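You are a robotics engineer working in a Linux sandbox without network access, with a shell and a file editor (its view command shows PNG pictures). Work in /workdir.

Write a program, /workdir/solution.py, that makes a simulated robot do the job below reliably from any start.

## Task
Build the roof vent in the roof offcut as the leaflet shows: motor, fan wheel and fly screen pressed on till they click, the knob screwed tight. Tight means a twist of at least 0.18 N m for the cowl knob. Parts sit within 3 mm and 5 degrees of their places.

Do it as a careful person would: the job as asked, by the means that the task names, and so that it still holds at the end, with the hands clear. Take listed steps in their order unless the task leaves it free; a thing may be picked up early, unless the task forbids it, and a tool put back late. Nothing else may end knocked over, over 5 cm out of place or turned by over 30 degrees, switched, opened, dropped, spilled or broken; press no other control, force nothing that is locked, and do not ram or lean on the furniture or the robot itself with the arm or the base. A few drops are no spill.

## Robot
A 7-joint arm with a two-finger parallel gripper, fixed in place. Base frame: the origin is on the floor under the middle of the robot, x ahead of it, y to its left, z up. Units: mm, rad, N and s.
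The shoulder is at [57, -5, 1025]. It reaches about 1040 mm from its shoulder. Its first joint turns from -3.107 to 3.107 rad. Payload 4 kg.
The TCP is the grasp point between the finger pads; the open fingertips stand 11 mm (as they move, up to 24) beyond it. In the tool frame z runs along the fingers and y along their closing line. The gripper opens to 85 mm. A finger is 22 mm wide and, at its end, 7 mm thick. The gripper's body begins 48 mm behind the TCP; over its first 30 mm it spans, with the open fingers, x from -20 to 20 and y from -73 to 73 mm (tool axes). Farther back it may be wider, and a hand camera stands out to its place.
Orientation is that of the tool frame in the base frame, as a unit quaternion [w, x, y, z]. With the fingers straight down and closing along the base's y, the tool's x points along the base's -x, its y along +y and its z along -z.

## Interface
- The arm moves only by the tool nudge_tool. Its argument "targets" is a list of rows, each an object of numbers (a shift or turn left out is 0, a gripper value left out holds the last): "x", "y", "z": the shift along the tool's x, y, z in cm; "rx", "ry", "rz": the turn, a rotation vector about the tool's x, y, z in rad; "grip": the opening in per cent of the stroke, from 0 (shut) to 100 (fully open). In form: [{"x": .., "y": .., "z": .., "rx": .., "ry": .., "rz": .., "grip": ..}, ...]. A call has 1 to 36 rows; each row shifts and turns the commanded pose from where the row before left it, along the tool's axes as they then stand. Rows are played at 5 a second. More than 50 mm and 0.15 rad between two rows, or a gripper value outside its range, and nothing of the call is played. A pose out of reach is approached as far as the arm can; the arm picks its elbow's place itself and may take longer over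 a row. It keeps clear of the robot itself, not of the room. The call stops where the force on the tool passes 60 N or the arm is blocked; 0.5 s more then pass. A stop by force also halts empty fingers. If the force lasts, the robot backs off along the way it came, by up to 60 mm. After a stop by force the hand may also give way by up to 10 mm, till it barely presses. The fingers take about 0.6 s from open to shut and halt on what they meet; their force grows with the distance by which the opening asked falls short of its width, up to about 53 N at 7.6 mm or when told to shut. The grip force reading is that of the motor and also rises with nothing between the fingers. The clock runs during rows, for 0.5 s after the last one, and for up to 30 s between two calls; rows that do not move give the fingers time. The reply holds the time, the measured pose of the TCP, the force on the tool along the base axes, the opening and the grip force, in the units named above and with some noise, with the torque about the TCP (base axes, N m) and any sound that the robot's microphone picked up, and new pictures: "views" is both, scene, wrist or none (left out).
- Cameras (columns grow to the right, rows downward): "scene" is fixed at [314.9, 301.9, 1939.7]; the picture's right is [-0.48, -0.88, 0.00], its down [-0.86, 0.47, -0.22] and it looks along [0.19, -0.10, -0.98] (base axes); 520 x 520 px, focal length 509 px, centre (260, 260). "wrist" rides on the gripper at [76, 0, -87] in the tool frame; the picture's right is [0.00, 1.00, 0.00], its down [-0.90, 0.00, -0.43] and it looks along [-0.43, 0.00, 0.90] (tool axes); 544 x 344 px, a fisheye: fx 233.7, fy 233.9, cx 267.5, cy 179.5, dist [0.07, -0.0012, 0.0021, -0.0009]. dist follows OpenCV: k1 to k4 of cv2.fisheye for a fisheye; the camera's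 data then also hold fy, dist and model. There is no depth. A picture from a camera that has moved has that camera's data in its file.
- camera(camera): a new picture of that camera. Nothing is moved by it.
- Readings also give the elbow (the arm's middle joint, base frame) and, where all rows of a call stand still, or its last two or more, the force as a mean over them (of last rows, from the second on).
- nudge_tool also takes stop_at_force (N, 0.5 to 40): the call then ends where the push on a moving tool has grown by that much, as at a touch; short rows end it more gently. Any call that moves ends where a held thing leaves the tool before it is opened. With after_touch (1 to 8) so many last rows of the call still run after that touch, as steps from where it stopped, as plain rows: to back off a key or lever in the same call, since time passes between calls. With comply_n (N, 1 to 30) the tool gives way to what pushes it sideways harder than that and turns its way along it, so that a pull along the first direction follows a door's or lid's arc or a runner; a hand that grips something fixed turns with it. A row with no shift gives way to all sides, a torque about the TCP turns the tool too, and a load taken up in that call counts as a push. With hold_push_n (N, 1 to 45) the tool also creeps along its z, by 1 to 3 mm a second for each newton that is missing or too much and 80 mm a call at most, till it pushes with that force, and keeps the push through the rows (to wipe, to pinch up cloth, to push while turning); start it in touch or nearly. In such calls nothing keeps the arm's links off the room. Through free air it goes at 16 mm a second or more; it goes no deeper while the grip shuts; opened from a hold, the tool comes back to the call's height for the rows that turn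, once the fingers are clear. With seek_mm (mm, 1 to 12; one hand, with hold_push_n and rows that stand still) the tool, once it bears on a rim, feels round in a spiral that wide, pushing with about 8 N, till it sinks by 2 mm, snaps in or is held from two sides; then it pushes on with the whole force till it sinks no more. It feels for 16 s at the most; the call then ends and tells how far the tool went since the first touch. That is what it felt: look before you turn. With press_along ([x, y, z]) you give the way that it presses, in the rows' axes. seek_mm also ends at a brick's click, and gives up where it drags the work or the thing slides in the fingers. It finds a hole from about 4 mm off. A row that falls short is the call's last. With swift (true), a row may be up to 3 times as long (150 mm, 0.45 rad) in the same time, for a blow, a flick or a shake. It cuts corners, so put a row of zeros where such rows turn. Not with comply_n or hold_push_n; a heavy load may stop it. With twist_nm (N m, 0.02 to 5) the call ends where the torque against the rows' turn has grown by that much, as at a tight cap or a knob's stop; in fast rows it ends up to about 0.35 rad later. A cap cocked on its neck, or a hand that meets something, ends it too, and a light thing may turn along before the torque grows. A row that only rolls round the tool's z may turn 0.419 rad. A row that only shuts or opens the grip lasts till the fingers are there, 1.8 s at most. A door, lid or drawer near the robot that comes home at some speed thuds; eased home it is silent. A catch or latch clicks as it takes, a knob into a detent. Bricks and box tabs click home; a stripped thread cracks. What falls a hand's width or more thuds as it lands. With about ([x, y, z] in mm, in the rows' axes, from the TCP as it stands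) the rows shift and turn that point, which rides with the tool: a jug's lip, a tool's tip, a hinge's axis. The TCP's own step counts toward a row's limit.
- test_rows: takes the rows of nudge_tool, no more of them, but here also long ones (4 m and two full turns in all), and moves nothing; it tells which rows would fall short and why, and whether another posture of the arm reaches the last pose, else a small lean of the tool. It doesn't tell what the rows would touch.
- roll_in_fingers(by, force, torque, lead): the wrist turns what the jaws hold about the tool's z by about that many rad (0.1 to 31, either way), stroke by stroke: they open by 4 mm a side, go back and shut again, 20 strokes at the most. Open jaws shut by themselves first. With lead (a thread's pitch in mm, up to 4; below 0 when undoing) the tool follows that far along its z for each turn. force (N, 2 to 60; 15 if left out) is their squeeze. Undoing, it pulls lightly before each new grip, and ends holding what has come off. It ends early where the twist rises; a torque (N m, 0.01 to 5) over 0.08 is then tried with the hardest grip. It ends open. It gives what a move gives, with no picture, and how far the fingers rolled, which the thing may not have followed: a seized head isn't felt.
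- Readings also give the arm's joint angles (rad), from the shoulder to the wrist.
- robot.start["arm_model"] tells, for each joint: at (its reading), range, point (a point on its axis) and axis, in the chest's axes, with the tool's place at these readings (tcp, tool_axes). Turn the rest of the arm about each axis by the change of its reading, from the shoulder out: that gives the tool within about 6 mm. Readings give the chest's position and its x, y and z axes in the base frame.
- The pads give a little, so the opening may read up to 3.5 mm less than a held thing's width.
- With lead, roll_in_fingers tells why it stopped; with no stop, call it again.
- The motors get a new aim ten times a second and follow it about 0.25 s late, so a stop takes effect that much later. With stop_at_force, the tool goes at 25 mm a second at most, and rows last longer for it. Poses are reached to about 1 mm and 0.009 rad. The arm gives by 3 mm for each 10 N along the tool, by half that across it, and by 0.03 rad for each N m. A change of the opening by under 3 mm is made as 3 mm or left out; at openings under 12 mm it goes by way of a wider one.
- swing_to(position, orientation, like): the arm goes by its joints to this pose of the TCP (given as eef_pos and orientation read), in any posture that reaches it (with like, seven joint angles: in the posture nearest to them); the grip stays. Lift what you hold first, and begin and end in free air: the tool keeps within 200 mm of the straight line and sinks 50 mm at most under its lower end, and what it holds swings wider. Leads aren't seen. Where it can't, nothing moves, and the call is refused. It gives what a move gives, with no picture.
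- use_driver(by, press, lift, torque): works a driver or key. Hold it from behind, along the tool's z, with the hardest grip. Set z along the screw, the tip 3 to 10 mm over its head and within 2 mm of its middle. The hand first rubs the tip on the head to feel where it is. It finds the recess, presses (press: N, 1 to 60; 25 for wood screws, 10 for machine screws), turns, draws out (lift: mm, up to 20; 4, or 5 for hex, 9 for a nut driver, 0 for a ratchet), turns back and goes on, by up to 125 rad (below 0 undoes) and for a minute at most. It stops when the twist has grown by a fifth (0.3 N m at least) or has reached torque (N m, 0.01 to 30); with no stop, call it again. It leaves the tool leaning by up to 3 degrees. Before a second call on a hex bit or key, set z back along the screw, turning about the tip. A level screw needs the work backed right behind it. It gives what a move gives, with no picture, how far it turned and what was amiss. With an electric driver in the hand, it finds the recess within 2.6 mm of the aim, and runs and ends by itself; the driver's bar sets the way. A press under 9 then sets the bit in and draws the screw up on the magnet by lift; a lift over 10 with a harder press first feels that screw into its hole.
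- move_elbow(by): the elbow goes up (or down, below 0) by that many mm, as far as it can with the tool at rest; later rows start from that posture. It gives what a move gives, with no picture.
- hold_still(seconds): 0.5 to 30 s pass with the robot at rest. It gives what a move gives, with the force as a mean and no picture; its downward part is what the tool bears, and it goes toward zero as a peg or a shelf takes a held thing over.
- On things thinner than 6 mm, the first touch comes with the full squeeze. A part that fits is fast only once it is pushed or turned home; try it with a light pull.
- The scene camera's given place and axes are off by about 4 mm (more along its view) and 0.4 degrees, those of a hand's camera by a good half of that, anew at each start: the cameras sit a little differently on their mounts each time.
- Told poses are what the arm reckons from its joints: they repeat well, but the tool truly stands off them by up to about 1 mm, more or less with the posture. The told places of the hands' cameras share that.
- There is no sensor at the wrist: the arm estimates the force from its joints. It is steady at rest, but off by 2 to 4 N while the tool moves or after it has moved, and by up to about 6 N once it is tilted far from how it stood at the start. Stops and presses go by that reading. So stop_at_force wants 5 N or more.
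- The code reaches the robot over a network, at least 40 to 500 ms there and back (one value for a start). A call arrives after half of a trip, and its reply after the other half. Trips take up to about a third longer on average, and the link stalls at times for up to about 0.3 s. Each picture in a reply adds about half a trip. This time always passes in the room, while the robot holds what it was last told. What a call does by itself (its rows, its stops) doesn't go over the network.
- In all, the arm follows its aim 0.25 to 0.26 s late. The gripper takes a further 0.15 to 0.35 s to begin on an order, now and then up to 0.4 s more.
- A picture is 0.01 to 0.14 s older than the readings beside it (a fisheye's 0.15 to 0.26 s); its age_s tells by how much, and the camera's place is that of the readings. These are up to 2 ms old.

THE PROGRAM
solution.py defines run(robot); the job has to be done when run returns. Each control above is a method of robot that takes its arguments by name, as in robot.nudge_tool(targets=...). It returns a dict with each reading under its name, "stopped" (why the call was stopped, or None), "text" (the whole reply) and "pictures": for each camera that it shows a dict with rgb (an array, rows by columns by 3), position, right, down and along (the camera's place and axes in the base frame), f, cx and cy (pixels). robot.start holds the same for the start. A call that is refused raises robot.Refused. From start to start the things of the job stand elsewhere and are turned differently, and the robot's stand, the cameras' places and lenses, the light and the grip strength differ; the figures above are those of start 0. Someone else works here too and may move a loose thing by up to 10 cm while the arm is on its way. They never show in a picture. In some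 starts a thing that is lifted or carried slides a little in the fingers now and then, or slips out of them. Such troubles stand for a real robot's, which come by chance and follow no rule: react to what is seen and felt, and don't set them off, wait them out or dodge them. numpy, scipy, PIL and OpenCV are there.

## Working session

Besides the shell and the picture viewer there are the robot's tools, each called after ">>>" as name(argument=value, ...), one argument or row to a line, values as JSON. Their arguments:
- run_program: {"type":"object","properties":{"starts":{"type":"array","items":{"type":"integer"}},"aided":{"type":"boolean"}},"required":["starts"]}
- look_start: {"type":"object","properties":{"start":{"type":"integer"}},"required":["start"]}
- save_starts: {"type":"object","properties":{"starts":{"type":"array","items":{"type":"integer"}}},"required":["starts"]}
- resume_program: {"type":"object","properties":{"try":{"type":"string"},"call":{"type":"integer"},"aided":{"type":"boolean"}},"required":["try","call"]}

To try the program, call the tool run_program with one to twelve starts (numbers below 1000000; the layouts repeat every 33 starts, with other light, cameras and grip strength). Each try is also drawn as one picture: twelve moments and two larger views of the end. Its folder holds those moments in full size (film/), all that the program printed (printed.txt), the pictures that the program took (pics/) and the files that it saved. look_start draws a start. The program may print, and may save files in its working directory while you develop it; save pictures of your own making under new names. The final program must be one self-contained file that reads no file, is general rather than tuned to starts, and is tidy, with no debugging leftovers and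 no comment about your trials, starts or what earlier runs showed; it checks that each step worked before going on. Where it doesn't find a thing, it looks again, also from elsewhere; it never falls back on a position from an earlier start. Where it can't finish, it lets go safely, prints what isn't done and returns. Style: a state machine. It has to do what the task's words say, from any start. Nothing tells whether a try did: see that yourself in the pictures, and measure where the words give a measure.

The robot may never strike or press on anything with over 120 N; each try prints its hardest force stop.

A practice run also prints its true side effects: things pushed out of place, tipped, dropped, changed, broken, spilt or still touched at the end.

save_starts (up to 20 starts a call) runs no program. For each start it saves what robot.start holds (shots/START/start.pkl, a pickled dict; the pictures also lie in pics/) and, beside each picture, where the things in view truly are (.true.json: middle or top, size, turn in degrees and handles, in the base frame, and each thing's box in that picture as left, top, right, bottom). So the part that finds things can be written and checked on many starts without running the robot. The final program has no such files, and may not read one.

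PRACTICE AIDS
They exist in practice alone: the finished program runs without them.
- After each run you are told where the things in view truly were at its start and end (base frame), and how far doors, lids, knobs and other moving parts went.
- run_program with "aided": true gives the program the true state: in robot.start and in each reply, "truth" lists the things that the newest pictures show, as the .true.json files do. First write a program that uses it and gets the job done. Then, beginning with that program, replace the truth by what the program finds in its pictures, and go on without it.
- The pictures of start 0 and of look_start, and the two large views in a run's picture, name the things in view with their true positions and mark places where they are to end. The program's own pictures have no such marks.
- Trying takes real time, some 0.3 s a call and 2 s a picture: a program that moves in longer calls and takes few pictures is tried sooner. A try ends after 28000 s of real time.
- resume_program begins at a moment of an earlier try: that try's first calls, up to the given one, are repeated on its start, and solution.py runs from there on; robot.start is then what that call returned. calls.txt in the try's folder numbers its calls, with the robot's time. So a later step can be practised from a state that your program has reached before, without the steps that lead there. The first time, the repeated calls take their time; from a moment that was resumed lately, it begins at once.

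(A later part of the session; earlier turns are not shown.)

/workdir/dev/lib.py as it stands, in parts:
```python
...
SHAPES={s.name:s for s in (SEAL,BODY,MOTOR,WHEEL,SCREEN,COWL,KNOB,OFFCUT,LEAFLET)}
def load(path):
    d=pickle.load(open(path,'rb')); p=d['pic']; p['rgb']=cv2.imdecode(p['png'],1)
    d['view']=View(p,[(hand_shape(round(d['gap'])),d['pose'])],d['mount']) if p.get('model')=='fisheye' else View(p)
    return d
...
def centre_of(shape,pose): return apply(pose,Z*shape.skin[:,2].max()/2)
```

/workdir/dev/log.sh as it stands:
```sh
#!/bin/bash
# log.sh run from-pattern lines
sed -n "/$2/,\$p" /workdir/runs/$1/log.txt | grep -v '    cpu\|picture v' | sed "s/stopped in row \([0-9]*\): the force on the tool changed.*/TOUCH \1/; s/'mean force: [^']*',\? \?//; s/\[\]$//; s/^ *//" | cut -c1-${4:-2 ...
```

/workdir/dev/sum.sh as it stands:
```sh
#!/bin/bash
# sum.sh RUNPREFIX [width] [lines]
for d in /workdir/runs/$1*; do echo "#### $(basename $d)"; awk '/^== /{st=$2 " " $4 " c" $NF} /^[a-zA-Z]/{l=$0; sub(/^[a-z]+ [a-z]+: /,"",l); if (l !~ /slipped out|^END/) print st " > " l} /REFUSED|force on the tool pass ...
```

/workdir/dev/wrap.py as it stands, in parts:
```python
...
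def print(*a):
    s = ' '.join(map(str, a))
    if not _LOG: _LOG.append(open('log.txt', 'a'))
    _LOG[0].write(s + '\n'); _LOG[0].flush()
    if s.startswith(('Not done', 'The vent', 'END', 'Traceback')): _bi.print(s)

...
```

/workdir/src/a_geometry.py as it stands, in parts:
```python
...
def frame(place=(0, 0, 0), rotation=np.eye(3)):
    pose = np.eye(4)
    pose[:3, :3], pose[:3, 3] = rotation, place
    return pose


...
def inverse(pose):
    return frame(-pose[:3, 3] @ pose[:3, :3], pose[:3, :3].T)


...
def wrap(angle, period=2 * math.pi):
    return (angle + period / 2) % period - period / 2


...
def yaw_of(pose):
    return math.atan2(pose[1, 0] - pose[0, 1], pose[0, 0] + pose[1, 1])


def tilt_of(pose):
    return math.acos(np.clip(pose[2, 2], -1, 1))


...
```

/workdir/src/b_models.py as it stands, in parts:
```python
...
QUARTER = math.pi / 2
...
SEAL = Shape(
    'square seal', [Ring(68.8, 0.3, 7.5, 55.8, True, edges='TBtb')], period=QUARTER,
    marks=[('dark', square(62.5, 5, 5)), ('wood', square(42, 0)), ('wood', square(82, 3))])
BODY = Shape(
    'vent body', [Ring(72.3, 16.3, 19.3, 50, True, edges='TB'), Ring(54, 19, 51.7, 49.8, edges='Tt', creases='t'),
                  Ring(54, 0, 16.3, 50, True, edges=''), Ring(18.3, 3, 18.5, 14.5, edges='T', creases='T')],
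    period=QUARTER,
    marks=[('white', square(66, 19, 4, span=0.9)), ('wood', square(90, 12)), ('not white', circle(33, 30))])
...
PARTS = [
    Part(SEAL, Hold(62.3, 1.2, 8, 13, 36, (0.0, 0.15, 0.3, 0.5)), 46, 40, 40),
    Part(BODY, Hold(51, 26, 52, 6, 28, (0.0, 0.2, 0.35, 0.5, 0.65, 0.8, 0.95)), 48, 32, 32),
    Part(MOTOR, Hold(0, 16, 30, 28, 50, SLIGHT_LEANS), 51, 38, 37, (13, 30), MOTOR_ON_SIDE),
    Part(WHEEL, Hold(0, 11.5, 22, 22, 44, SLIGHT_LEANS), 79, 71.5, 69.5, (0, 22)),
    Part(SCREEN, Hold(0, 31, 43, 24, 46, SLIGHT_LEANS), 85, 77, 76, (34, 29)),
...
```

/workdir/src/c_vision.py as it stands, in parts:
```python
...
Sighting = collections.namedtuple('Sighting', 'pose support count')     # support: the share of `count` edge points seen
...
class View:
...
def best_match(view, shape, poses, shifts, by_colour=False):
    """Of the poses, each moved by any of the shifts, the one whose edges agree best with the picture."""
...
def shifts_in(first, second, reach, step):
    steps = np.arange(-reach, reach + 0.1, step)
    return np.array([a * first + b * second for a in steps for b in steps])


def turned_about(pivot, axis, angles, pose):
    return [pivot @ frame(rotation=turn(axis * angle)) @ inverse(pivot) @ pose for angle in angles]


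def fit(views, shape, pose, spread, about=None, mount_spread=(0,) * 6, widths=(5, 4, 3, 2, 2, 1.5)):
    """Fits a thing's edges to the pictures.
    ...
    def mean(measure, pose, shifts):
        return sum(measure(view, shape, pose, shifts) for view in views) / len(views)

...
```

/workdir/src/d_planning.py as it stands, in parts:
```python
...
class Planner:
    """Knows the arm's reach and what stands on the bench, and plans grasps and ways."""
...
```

```bash
cd /workdir; dev/sum.sh 025_start126 200 12; dev/sum.sh 025_start130 200 14; dev/sum.sh 025_start129 200 40;  cat dev/cases.py dev/locbench.py dev/lb.sh dev/locshow.py
```

```text
#### 025_start126
carry body c59 > INJECT vent body at row 11 of 17
locate body c63 > it does not lie where it was looked for
locate body c63 > FOUND v021 SEARCH nothing | true ([672, 305, 897], 26)
search body c70 > it was not found on the bench
search body c70 > FOUND v027 LOCATE c[644.7 407.7 876. ] yaw 20.1 tilt 0 | true [672, 305, 897] yaw 90 tilt 26 err [-27.3 102.7 -21. ]
locate body c80 > it does not lie where it was looked for
locate body c80 > FOUND v030 SEARCH nothing | true ([672, 305, 897], 26)
search body c87 > it was not found on the bench
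search body c87 > FOUND v036 LOCATE c[644. 408.3 876. ] yaw 20.5 tilt 0 | true [672, 305, 897] yaw 90 tilt 26 err [-28. 103.3 -21. ]
locate body c97 > it does not lie where it was looked for
locate body c97 > FOUND v039 SEARCH nothing | true ([672, 305, 897], 26)
search body c104 > it was not found on the bench
#### 025_start130
carry seal c34 > INJECT square seal at row 11 of 17
locate seal c38 > FOUND v014 APPROACH c[563.6 364.8 882.1] yaw 7.5 tilt 19.7 | true [564, 365, 884] yaw -172 tilt 20 err [-0.4 -0.2 -1.9]
carry body c83 > INJECT vent body at row 10 of 13
locate body c87 > FOUND v028 APPROACH c[618.4 254.2 921.1] yaw 8.2 tilt 8.5 | true [619, 254, 922] yaw -82 tilt 9 err [-0.6 0.2 -0.9]
approach body c116 > it is not where it was
locate body c119 > FOUND v038 APPROACH c[577.4 444.4 885.5] yaw 66.6 tilt 9.2 | true [578, 444, 887] yaw -114 tilt 9 err [-0.6 0.4 -1.5]
approach body c148 > it is not where it was
locate body c151 > FOUND v048 APPROACH c[570.5 449. 885.1] yaw 24.3 tilt 8.8 | true [571, 449, 886] yaw -156 tilt 9 err [-0.5 -0. -0.9]
approach body c179 > it is not where it was
locate body c182 > FOUND v058 APPROACH c[572.2 446.9 885.2] yaw 68.4 tilt 9.1 | true [573, 446, 886] yaw 159 tilt 9 err [-0.8 0.9 -0.8]
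approach body c211 > it is not where it was
locate body c214 > FOUND v068 APPROACH c[568.4 448.3 885.2] yaw 24.1 tilt 8.9 | true [569, 448, 886] yaw 114 tilt 9 err [-0.6 0.3 -0.8]
approach body c241 > it is not where it was
locate body c244 > FOUND v078 APPROACH c[571.7 446.9 885.1] yaw 69 tilt 9 | true [572, 447, 886] yaw 69 tilt 9 err [-0.3 -0.1 -0.9]
#### 025_start129
align motor c108 > INJECT fan motor at row 2 of 5
locate motor c115 > FOUND v036 APPROACH c[657.3 321.2 871.1] yaw 0 tilt 0 | true [656, 321, 871] yaw 136 tilt 0 err [1.3 0.2 0.1]
carry motor c135 :: REAL SLIP
locate motor c138 > FOUND v043 APPROACH c[566.8 343.2 864.1] yaw 100.9 tilt 90 | true [566, 343, 864] yaw 11 tilt 90 err [0.8 0.2 0.1]
carry knob c319 > INJECT cowl knob at row 14 of 20
locate knob c323 > it does not lie where it was looked for
locate knob c323 > FOUND v086 SEARCH nothing | true ([600, 64, 905], 152)
search knob c330 > FOUND v092 LOCATE c[346.1 907.6 866.2] yaw 179.1 tilt 90 | true [600, 64, 905] yaw 144 tilt 152 err [-253.9 843.6 -38.8]
locate knob c340 > it does not lie where it was looked for
locate knob c340 > FOUND v095 SEARCH nothing | true ([600, 64, 905], 152)
search knob c347 > FOUND v101 LOCATE c[468.9 596.8 866.2] yaw 14.4 tilt 90 | true [600, 64, 905] yaw 144 tilt 152 err [-131.1 532.8 -38.8]
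locate knob c358 > it does not lie where it was looked for
locate knob c358 > FOUND v104 SEARCH nothing | true ([600, 64, 905], 152)
search knob c365 > FOUND v110 LOCATE c[472.8 595. 866.2] yaw -160 tilt 90 | true [600, 64, 905] yaw 144 tilt 152 err [-127.2 531. -38.8]
locate knob c375 > it does not lie where it was looked for
locate knob c375 > FOUND v113 SEARCH nothing | true ([600, 64, 905], 152)
search knob c382 > FOUND v119 LOCATE c[-18.2 975.6 866.2] yaw 84.7 tilt 90 | true [600, 64, 905] yaw 144 tilt 152 err [-618.2 911.6 -38.8]
locate knob c392 > it does not lie where it was looked for
locate knob c392 > FOUND v122 SEARCH nothing | true ([600, 64, 905], 152)
search knob c400 > FOUND v128 LOCATE c[347.6 873.8 866.2] yaw 178.4 tilt 90 | true [600, 64, 905] yaw 144 tilt 152 err [-252.4 809.8 -38.8]
locate knob c411 > it does not lie where it was looked for
locate knob c411 > FOUND v131 SEARCH nothing | true ([600, 64, 905], 152)
search knob c418 > FOUND v137 LOCATE c[343.9 862. 866.2] yaw 1.6 tilt 90 | true [600, 64, 905] yaw 144 tilt 152 err [-256.1 798. -38.8]
locate knob c429 > it does not lie where it was looked for
locate knob c429 > FOUND v140 SEARCH nothing | true ([600, 64, 905], 152)
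search knob c436 > FOUND v146 LOCATE c[-25.9 981.3 866.2] yaw -15.6 tilt 90 | true [600, 64, 905] yaw 144 tilt 152 err [-625.9 917.3 -38.8]
locate knob c447 > it does not lie where it was looked for
locate knob c447 > FOUND v149 SEARCH nothing | true ([600, 64, 905], 152)
search knob c455 > FOUND v155 LOCATE c[ 948.2 -221.4 866.2] yaw 173 tilt 90 | true [600, 64, 905] yaw 144 tilt 152 err [ 348.2 -285.4 -38.8]
locate knob c466 > it does not lie where it was looked for
locate knob c466 > FOUND v158 SEARCH nothing | true ([600, 64, 905], 152)
search knob c474 > FOUND v164 LOCATE c[344.3 907.7 866.2] yaw 3.3 tilt 90 | true [600, 64, 905] yaw 144 tilt 152 err [-255.7 843.7 -38.8]
locate knob c484 > it does not lie where it was looked for
locate knob c484 > FOUND v167 SEARCH nothing | true ([600, 64, 905], 152)
search knob c491 > FOUND v173 LOCATE c[ 948. -285.4 866.2] yaw 173.5 tilt 90 | true [600, 64, 905] yaw 144 tilt 152 err [ 348. -349.4 -38.8]
locate knob c502 > it does not lie where it was looked for
locate knob c502 > FOUND v176 SEARCH nothing | true ([600, 64, 905], 152)
search knob c510 > FOUND v182 LOCATE c[346.4 907.3 866.2] yaw 176.1 tilt 90 | true [600, 64, 905] yaw 144 tilt 152 err [-253.6 843.3 -38.8]
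locate knob c520 > it does not lie where it was looked for
locate knob c520 > FOUND v185 SEARCH nothing | true ([600, 64, 905], 152)
"""cases.py RUNPREFIX... : collects LOCATE cases into dev/cases.pkl (self-contained)"""
exec(open('/workdir/dev/lib.py').read())
import re,os
cases=pickle.load(open('dev/cases.pkl','rb')) if os.path.exists('dev/cases.pkl') else []
have={c['id'] for c in cases}
for pre in sys.argv[1:]:
  for f in sorted(glob.glob(f'runs/{pre}*/log.txt')):
    run=f.split('/')[1]; pics=[]; st=''; seen={}
    for l in list(open(f))+['== end']:
        if l.startswith('== '):
            if st=='locate' and len(pics)>=3:
                ds=[pickle.load(open(f'runs/{run}/{p}.pkl','rb')) for p in pics]
                k=ds[0]['part']; t=next((d['truth'][k] for d in ds if k in d['truth']),None)
                key=(k,tuple(np.round(np.array(t['centre'])/4))) if t else (k,None)
                near=t and math.dist(t['centre'][:2],ds[0]['lost_at'][:2,3])<110
                key=key+(bool(near),); seen[key]=seen.get(key,0)+1
                cid=f'{run[:3]}_{run[9:]}:{pics[0][1:]}'
                if seen[key]<=2 and cid not in have: cases.append(dict(id=cid,ds=ds,truth=t,near=bool(near),part=k))
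            st=l.split()[1]; pics=[]
        m=re.search(r'picture (v\d+) wrist',l)
        if m: pics.append(m[1])
pickle.dump(cases,open('dev/cases.pkl','wb')); print(len(cases),sum(c['near'] for c in cases))
"""locbench.py I [filter] : LOCATE benchmark, half I"""
exec(open('/workdir/dev/lib.py').read())
import re,os
cases=[c for c in pickle.load(open('dev/cases.pkl','rb')) if not c['id'].startswith(('024_115','024_113:04','024_113:05')) and re.search((sys.argv+[''])[2],c['id']+' '+c['part'])]
fn=f'/tmp/loc{sys.argv[1]}.pkl'; out={}
for c in cases[int(sys.argv[1])::2]:
    views,pl,part,lost=case_setup(c); res=[]; t0=time.time()
    for k,shape in enumerate((part.shape,part.on_side,part.flipped)):
        if shape:
            for sc,f in locate(views,shape,resting_places(shape,pl.ground,lost[:3,3],115)): res.append((sc,k,f,shape))
    res.sort(key=lambda r:-r[0]); t=c['truth']
    out[c['id']]=[(sc,k,tuple(f)) for sc,k,f,_ in res]
    ok=[r for r in res if t and math.dist(centre_of(part.shape,r[2].pose),t['centre'])<4]
    bad=[r for r in res if not t or math.dist(centre_of(part.shape,r[2].pose),t['centre'])>12]
    def fmt(r):
        full=sum(len(r[3].outline(r[2].pose,v.eye)[0]) for v in views)
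        g=np.mean([edge_scores(v,r[3],r[2].pose,np.zeros((1,3)))[0] for v in views])
        return f"{r[0]:.2f} sup {r[2].support:.2f} vis {r[2].count/full:.2f} gr {g:.2f} tilt {math.degrees(tilt_of(r[2].pose)):.0f}"
    print(c['id'][4:],c['part'].split()[-1],'near' if c['near'] else 'far',t and t['tilt'],'| true',ok and fmt(ok[0]),'| false',bad and fmt(bad[0]),f'{time.time()-t0:.0f}s',flush=True)
pickle.dump(out,open(fn,'wb'))
#!/bin/bash
cd /workdir; export OMP_NUM_THREADS=1 OPENBLAS_NUM_THREADS=1
python3 dev/locbench.py 0 "$1" > /tmp/o0 & python3 dev/locbench.py 1 "$1" > /tmp/o1; wait; sort -k2,3 /tmp/o0 /tmp/o1
"""locshow.py half id[@rank] ... : crops of the three views round a stored candidate"""
exec(open('/workdir/dev/lib.py').read())
cases={c['id']:c for c in pickle.load(open('dev/cases.pkl','rb'))}; res={}
for i in (0,1): res.update(pickle.load(open(f'/tmp/loc{i}.pkl','rb')))
ims=[]; h=int(sys.argv[1])
for a in sys.argv[2:]:
    i,_,r=a.partition('@'); c=cases[i]; views,pl,part,lost=case_setup(c)
    if r=='t': items=[]; at=c['truth']['centre']
    else:
        sc,k,f=res[i][int(r or 0)]; shape=(part.shape,part.on_side,part.flipped)[k]; items=[(shape,f[0])]; at=centre_of(shape,f[0])
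    for v in views: ims.append(overlay(v,items,130/h,crop_at(v,at,h),text=a[4:]))
tile(ims,6)
```

```bash
cd /workdir; python3 dev/cases.py 025; dev/lb.sh '025_126|025_129:08|025_13[45].*wheel'; python3 dev/locshow.py 120 025_126:019@t 025_126:019 025_129:084@t 025_134:078@t
```

```text
146 120
126:028 body far 26 | true [] | false 0.20 sup 0.26 vis 0.90 gr 0.20 tilt 7 21s
126:037 body far 26 | true [] | false 0.22 sup 0.29 vis 0.94 gr 0.20 tilt 15 20s
126:019 body near 26 | true 0.67 sup 0.93 vis 0.60 gr 0.74 tilt 26 | false 0.21 sup 0.27 vis 0.88 gr 0.17 tilt 6 18s
129:084 knob near 152 | true [] | false 0.28 sup 0.38 vis 0.83 gr 0.17 tilt 19 23s
134:078 wheel far 180 | true [] | false 0.22 sup 0.32 vis 0.94 gr 0.05 tilt 6 10s
135:058 wheel far 180 | true [] | false 0.36 sup 0.40 vis 0.97 gr 0.26 tilt 28 10s
134:083 wheel near 180 | true [] | false [] 8s
134:089 wheel near 180 | true [] | false [] 8s
134:095 wheel near 180 | true [] | false [] 8s
134:101 wheel near 180 | true [] | false [] 8s
134:107 wheel near 180 | true [] | false [] 6s
134:125 wheel near 180 | true [] | false [] 8s
134:131 wheel near 180 | true [] | false [] 7s
134:143 wheel near 180 | true [] | false [] 6s
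134:149 wheel near 180 | true [] | false [] 7s
134:155 wheel near 180 | true [] | false [] 6s
134:161 wheel near 180 | true [] | false [] 5s
135:063 wheel near 180 | true 0.36 sup 0.37 vis 1.00 gr 0.37 tilt 23 | false 0.27 sup 0.30 vis 1.00 gr 0.25 tilt 21 6s
135:069 wheel near 180 | true [] | false 0.27 sup 0.30 vis 1.00 gr 0.25 tilt 19 10s
135:075 wheel near 180 | true [] | false 0.28 sup 0.31 vis 1.00 gr 0.30 tilt 28 6s
135:081 wheel near 180 | true [] | false [] 10s
135:087 wheel near 180 | true [] | false 0.38 sup 0.38 vis 1.00 gr 0.33 tilt 28 6s
135:105 wheel near 180 | true [] | false [] 10s
135:111 wheel near 180 | true [] | false [] 6s
135:141 wheel near 180 | true [] | false 0.46 sup 0.46 vis 0.98 gr 0.53 tilt 14 10s
```

View /tmp/a.png

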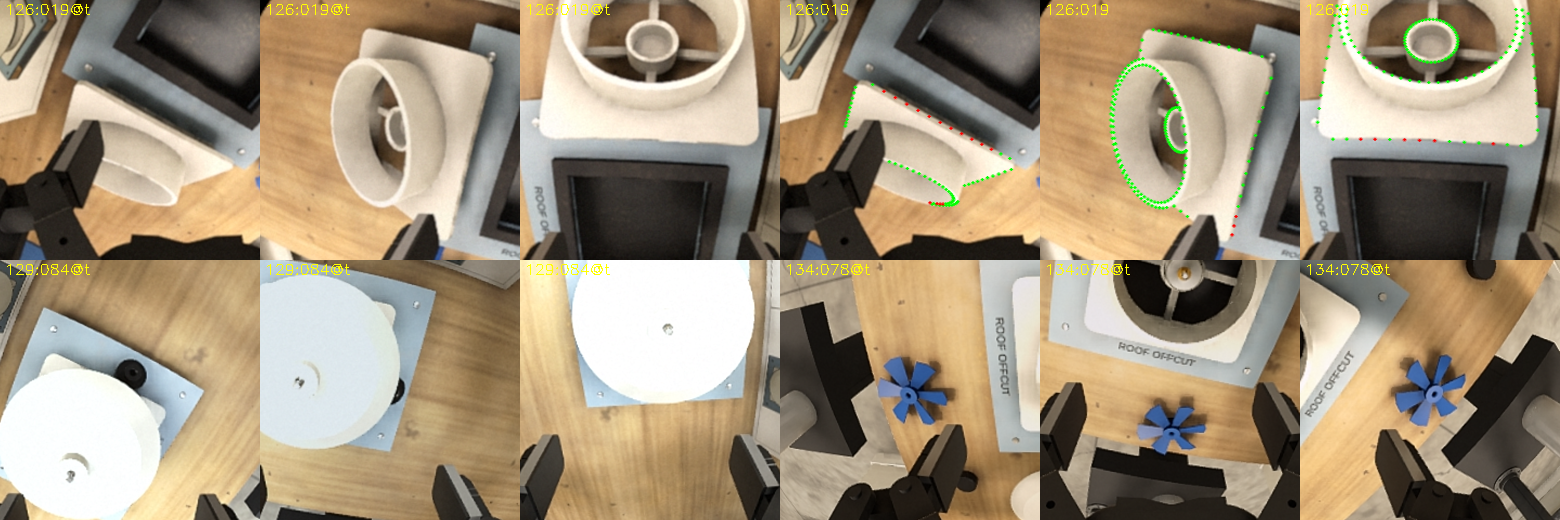

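```bash
cd /workdir; dev/log.sh 025_start135 '== grasp vent body' 62 175 | sed 's/ q\[.*\]//'
```

```text
== grasp vent body t118 call 54
[55] t121 nudge 4  p[812.1, 537.4, 898.5] F[-0.5, -1.0, 2.5] gap 27.5  
[56] t122 nudge 1 g0  p[812.1, 537.1, 899.3] F[0.3, -2.2, 2.9] gap 7.9  
[57] t124 nudge 6  p[811.9, 537.1, 918.2] F[0.2, -1.6, 1.4] gap 7.9  
fit vent body sup 0.38/97 c[852.1 505.  893.3] yaw 35.1 tilt 0.6 | true [853.0, 508.0, 895.0] yaw 128.0 tilt 0 err [-0.9 -3.  -1.7]
fit vent body sup 0.53/99 c[853.3 506.1 891.7] yaw 39.1 tilt 3.1 | true [853.0, 508.0, 895.0] yaw 128.0 tilt 0 err [ 0.3 -1.9 -3.3]
fit vent body sup 0.85/104 c[852.4 508.9 894.2] yaw 35.5 tilt 1.8 | true [853.0, 508.0, 895.0] yaw 128.0 tilt 0 err [-0.6  0.9 -0.8]
== carry vent body t124 call 58
[59] t130 nudge 21  p[694.5, 197.1, 957.8] F[-0.2, -0.8, 0.5] gap 7.9  
== align vent body t130 call 59
fit roof offcut sup 1.00/11 c[714.  149.9 870.2] yaw 0.2 tilt 0.0 | true [715.0, 150.0, 870.0] yaw -90.0 tilt 0 err [-1.  -0.1  0.2]
fit vent body sup 0.76/106 c[711.8 150.4 934.7] yaw -0.1 tilt 0.7 | true [712.0, 151.0, 936.0] yaw 92.0 tilt 2 err [-0.2 -0.6 -1.3]
fit vent body sup 0.86/103 c[711.1 150.6 935. ] yaw 2.3 tilt 2.4 | true [712.0, 151.0, 936.0] yaw 92.0 tilt 2 err [-0.9 -0.4 -1. ]
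fit vent body sup 0.83/102 c[710.6 150.8 935.2] yaw 1.3 tilt 3.8 | true [712.0, 151.0, 936.0] yaw 92.0 tilt 2 err [-1.4 -0.2 -0.8]
[61] t133 nudge 5  p[696.8, 196.5, 953.0] F[0.2, -0.7, 0.6] gap 7.9  
fit roof offcut sup 0.83/23 c[714.1 149.7 870.3] yaw 0.2 tilt 0.0 | true [715.0, 150.0, 870.0] yaw -90.0 tilt 0 err [-0.9 -0.3  0.3]
fit vent body sup 0.73/104 c[714.2 150.1 928.8] yaw 0.4 tilt 0.3 | true [714.0, 150.0, 930.0] yaw 93.0 tilt 2 err [ 0.2  0.1 -1.2]
fit vent body sup 0.86/102 c[713.5 150.3 928.9] yaw 2.6 tilt 2.2 | true [714.0, 150.0, 930.0] yaw 93.0 tilt 2 err [-0.5  0.3 -1.1]
fit vent body sup 0.86/102 c[713.5 150.3 928.8] yaw 2.7 tilt 2.2 | true [714.0, 150.0, 930.0] yaw 93.0 tilt 2 err [-0.5  0.3 -1.2]
[63] t136 nudge 4  p[696.7, 195.9, 949.7] F[0.6, -1.5, -0.2] gap 7.6  
[64] t138 nudge 4  p[696.7, 195.9, 950.5] F[0.4, -0.7, 0.0] gap 7.6  
== set_down vent body t138 call 64
[65] t140 nudge 14 {'stop_at_force': 6} p[697.2, 196.6, 947.3] F[0.1, -0.3, 1.8] gap 7.9 TOUCH 5
[66] t142 nudge 12 {'stop_at_force': 9} p[696.5, 196.1, 947.4] F[0.5, -1.2, 3.9] gap 7.9 TOUCH 5
[67] t145 nudge 5 {'hold_push_n': 10, 'seek_mm': 4} p[696.0, 199.4, 938.5] F[1.0, 0.7, 1.1] gap 7.6 stopped in row 5: it sank and bears
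[68] t147 nudge 5 {'hold_push_n': 2} p[696.0, 199.4, 938.8] F[0.5, 0.4, 0.5] gap 7.6  
[69] t149 nudge 6  p[695.9, 199.2, 951.3] F[-0.3, -0.2, -0.6] gap 7.2  
vent body: it did not go onto its seat
== align vent body t149 call 69
fit roof offcut sup 1.00/10 c[717.1 149.4 871.4] yaw 0.2 tilt 0.0 | true [715.0, 150.0, 870.0] yaw -90.0 tilt 0 err [ 2.1 -0.6  1.4]
fit vent body sup 0.69/105 c[714.1 151.4 932.4] yaw -0.5 tilt 4.5 | true [714.0, 152.0, 932.0] yaw 92.0 tilt 7 err [ 0.1 -0.6  0.4]
fit vent body sup 0.86/105 c[713.7 151.3 931.8] yaw 2.8 tilt 6.7 | true [714.0, 152.0, 932.0] yaw 92.0 tilt 7 err [-0.3 -0.7 -0.2]
fit vent body sup 0.86/105 c[713.7 151.3 931.8] yaw 2.9 tilt 6.7 | true [714.0, 152.0, 932.0] yaw 92.0 tilt 7 err [-0.3 -0.7 -0.2]
[71] t153 nudge 6  p[700.3, 197.5, 953.9] F[0.5, 1.2, -0.4] gap 7.2  
fit roof offcut sup 1.00/12 c[714.  149.7 870.1] yaw 0.2 tilt 0.0 | true [715.0, 150.0, 870.0] yaw -90.0 tilt 0 err [-1.  -0.3  0.1]
fit vent body sup 0.82/105 c[714.2 150.5 929.7] yaw 0.2 tilt 0.5 | true [715.0, 151.0, 930.0] yaw 90.0 tilt 1 err [-0.8 -0.5 -0.3]
fit vent body sup 0.83/105 c[714.1 150.5 929.6] yaw 0.3 tilt 1.2 | true [715.0, 151.0, 930.0] yaw 90.0 tilt 1 err [-0.9 -0.5 -0.4]
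fit vent body sup 0.85/105 c[714.1 150.5 929.6] yaw 0.3 tilt 1.2 | true [715.0, 151.0, 930.0] yaw 90.0 tilt 1 err [-0.9 -0.5 -0.4]
[73] t156 nudge 4  p[700.4, 196.1, 950.1] F[-0.8, -1.8, 0.0] gap 7.2  
[74] t157 nudge 4  p[700.0, 197.3, 950.6] F[0.0, -1.1, 0.5] gap 7.2  
[75] t159 nudge 4  p[700.6, 196.6, 949.9] F[-0.9, 0.6, -0.2] gap 7.2  
== set_down vent body t159 call 75
[76] t161 nudge 13 {'stop_at_force': 6} p[700.6, 196.3, 944.9] F[-0.6, -0.6, 0.6] gap 7.2 TOUCH 6
[77] t163 nudge 11 {'stop_at_force': 9} p[700.7, 196.7, 942.9] F[-0.4, -0.7, 0.4] gap 7.2 TOUCH 6
[78] t181 nudge 5 {'hold_push_n': 10, 'seek_mm': 4} p[699.5, 196.8, 932.0] F[-11.4, -2.2, 9.3] gap 7.2  ['the tool went since the first
[79] t183 nudge 5 {'hold_push_n': 2} p[700.2, 196.8, 932.7] F[-7.2, -0.4, 1.0] gap 7.2  
[80] t185 nudge 1 g18  p[699.9, 196.9, 932.4] F[1.2, -0.6, 1.8] gap 18.4  
[81] t187 nudge 6  p[703.8, 199.1, 967.5] F[2.1, -0.4, 0.8] gap 18.0  
== inspect vent body t187 call 81
[82] t189 nudge 1 g60  p[703.7, 199.1, 967.4] F[2.1, -0.4, 0.8] gap 60.8  
[83] t193 nudge 13  p[713.8, 149.4, 991.5] F[0.8, 0.7, 3.0] gap 60.8  
fit roof offcut sup 1.00/46 c[713.9 149.9 869.8] yaw 0.2 tilt 0.0 | true [715.0, 150.0, 870.0] yaw -90.0 tilt 0 err [-1.1 -0.1 -0.2]
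fit vent body sup 0.92/177 c[713.8 150.  907.3] yaw 0.9 tilt 0.0 | true [715.0, 150.0, 908.0] yaw 91.0 tilt 0 err [-1.2 -0.  -0.7]
fit vent body sup 0.93/176 c[713.7 149.9 907. ] yaw 0.9 tilt 0.1 | true [715.0, 150.0, 908.0] yaw 91.0 tilt 0 err [-1.3 -0.1 -1. ]
== next_part vent body t193 call 84
== approach fan motor t193 call 84
[85] t195 nudge 1 g50  p[713.8, 149.4, 991.7] F[0.8, 0.7, 3.0] gap 49.7  
[86] t198 nudge 14  p[679.6, 348.4, 955.9] F[0.3, -0.1, 2.7] gap 49.7  
fit fan motor sup 0.74/90 c[689.3 338.5 863.5] yaw -34.1 tilt 90.0 | true [690.0, 339.0, 864.0] yaw -34.0 tilt 90 err [-0.7 -0.5 -0.5]
plan pick [678. 346. 877.] lean 0.50 span 667
plan put [579. 348. 877.] lean 0.50 span 626
== reach fan motor t198 call 87
```

```bash
cd /workdir; ls shots/0 shots/0/pics; cat > /tmp/t.py <<'E'
exec(open('/workdir/dev/lib.py').read())
D=collections.defaultdict(list); names=collections.Counter()
for s in range(33):
    t={}
    for f in glob.glob(f'shots/{s}/pics/*.true.json'): 
        j=json.load(open(f)); t.update({x['name']:x for x in (j['things'] if isinstance(j,dict) else j)})
    if 'roof offcut' not in t: continue
    o=t['roof offcut']['centre']
    for k,x in t.items():
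        names[k]+=1
        c=x.get('centre') or x.get('top'); D[k].append(math.dist(c[:2],o[:2]))
for k,v in D.items(): print(k,len(v),np.percentile(v,[0,25,50,75,100]).round())
pl=Planner(pickle.load(open('/workdir/shots/0/start.pkl','rb'))); print(pl.hand,pl.upper,pl.fore)
E
python3 /tmp/t.py
```

```text
shots/0:
pics
start.pkl

shots/0/pics:
000_scene.json
000_scene.png
000_scene.true.json
000_wrist.json
000_wrist.png
000_wrist.true.json
square seal 19 [260. 301. 324. 344. 396.]
vent body 19 [218. 281. 344. 352. 382.]
vent cowl 19 [211. 252. 293. 371. 409.]
fan motor 19 [157. 187. 206. 213. 402.]
fan wheel 19 [177. 188. 198. 209. 308.]
fly screen 19 [214. 265. 296. 341. 470.]
cowl knob 19 [169. 237. 348. 412. 515.]
roof offcut 19 [0. 0. 0. 0. 0.]
vent leaflet 1 [221. 221. 221. 221. 221.]
309.5005492725336 420.7258489800693 314.46160337949044
```

```bash
cd /workdir; cat > dev/handbench.py <<'E'
exec(open('/workdir/dev/lib.py').read())
out=[]
for f in sorted(glob.glob('runs/02[2456]*/v*.pkl'))[int(sys.argv[1])::2]:
    d=pickle.load(open(f,'rb'))
    if d['held'] is None or d['state'] not in ('grasp','align','carry') or d['part'] not in d['truth']: continue
    d=load(f); view=d['view']; shape=SHAPES[d['part']]; tool=d['pose']; guess=tool@d['held']; t=d['truth'][d['part']]
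    if tilt_of(guess)>1: continue
    pads, spin = tool @ frame(Z * 16), 0.08 * bool(shape.period)
    kept = fit([view], shape, guess, (1, 0.7, 0, 0, 0, spin), pads, widths=(3, 2, 1.5))
    poses = turned_about(pads, Y, np.arange(-0.3, 0.31, 0.04), guess)
    far = best_match(view, shape, poses, shifts_in(tool[:3, 0], tool[:3, 2], 10.5, 1.5))
    o=[fit([view], shape, pose, (2.5, 0.7, 2.5, 0.03, 0.05, spin), pads, widths=(4, 3, 2, 2, 1.5)) for pose in (guess, far)]
    out.append((f,d['part'],d['state'],t,[tuple(x) for x in [kept]+o]))
pickle.dump(out,open(f'/tmp/hand{sys.argv[1]}.pkl','wb'))
E
export OMP_NUM_THREADS=1 OPENBLAS_NUM_THREADS=1; time (python3 dev/handbench.py 0 & python3 dev/handbench.py 1; wait)
cat > dev/handeval.py <<'E'
exec(open('/workdir/dev/lib.py').read())
R=sum((pickle.load(open(f'/tmp/hand{i}.pkl','rb')) for i in (0,1)),[])
def err(k,t,p):
    s=SHAPES[k]; e=centre_of(s,p)-t['centre']; y=abs(wrap(yaw_of(p)-math.radians(t['yaw']),QUARTER)) if s in (SEAL,BODY) else 0
    return math.hypot(*e[:2])+0.3*abs(e[2])+40*abs(tilt_of(p)-math.radians(t['tilt']))+60*y
for k in [p.shape.name for p in PARTS]:
    rows=[r for r in R if r[1]==k]; print(k,len(rows),'count',np.median([r[4][0][2] for r in rows]))
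    for pen in (1,0.12,0.08,0.05,0.02,-1):
        E=[]
        for f,_,st,t,S in rows:
            S=[Sighting(*s) for s in S]; first=S[0]
            def merit(o):
                c=inverse(first.pose)@o.pose; return o.support-pen-0.4*tilt_of(c)-0.006*np.linalg.norm(c[:3,3])
            b=max(S[1:],key=merit); E.append(err(k,t,(b if merit(b)>first.support and first.support<=0.87 else first).pose))
        print('   ',pen,np.mean(E).round(2),np.percentile(E,[50,90,100]).round(1))
E
python3 dev/handeval.py
```

```text
square seal 120 count 64.0
    1 1.57 [1.3 2.9 6.1]
    0.12 1.54 [1.3 2.9 4.6]
    0.08 1.52 [1.3 2.7 4.6]
    0.05 1.52 [1.3 2.7 4.6]
    0.02 1.52 [1.3 2.7 4.6]
    -1 1.56 [1.3 2.8 5. ]
vent body 176 count 124.0
    1 1.99 [ 1.5  3.  16.9]
    0.12 1.61 [ 1.4  2.4 12. ]
    0.08 1.59 [ 1.4  2.4 12. ]
    0.05 1.57 [ 1.4  2.2 12. ]
    0.02 1.57 [ 1.4  2.2 12. ]
    -1 1.54 [ 1.4  2.2 12. ]
fan motor 118 count 77.0
    1 1.38 [1.1 2.6 5.3]
    0.12 1.55 [1.2 3.  5.4]
    0.08 1.9 [1.7 3.5 5.4]
    0.05 2.17 [2.2 3.7 5.4]
    0.02 2.45 [2.5 3.8 5.4]
    -1 2.72 [ 2.6  3.9 13.4]
fan wheel 75 count 63.0
    1 1.06 [1.  1.6 2.9]
    0.12 1.07 [1.  1.7 2.9]
    0.08 1.17 [1.  2.  2.9]
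    0.05 1.2 [1.1 2.  2.9]
    0.02 1.29 [1.2 2.2 2.9]
    -1 1.34 [1.2 2.3 3.4]
fly screen 75 count 55.0
    1 1.05 [0.9 1.8 2.7]
    0.12 1.06 [0.9 1.8 2.7]
    0.08 1.08 [0.9 1.8 2.7]
    0.05 1.11 [1.  1.8 2.7]
    0.02 1.1 [1.  1.8 2.7]
    -1 1.16 [1.  1.9 2.6]
vent cowl 67 count 51.0
    1 0.91 [0.8 1.3 3.5]
    0.12 0.91 [0.8 1.3 3.5]
    0.08 0.91 [0.8 1.3 3.5]
    0.05 0.91 [0.8 1.3 3.5]
    0.02 0.91 [0.8 1.3 3.5]
    -1 0.91 [0.8 1.3 3.5]
cowl knob 81 count 29.0
    1 19.72 [  1.5 125.1 127.9]
    0.12 19.71 [  1.5 125.1 127.9]
    0.08 19.71 [  1.5 125.1 127.9]
    0.05 19.86 [  1.5 125.1 127.9]
    0.02 19.87 [  1.5 125.1 127.9]
    -1 19.87 [  1.5 125.1 127.9]
real	3m15.183s
user	6m1.039s
sys	0m2.581s
```

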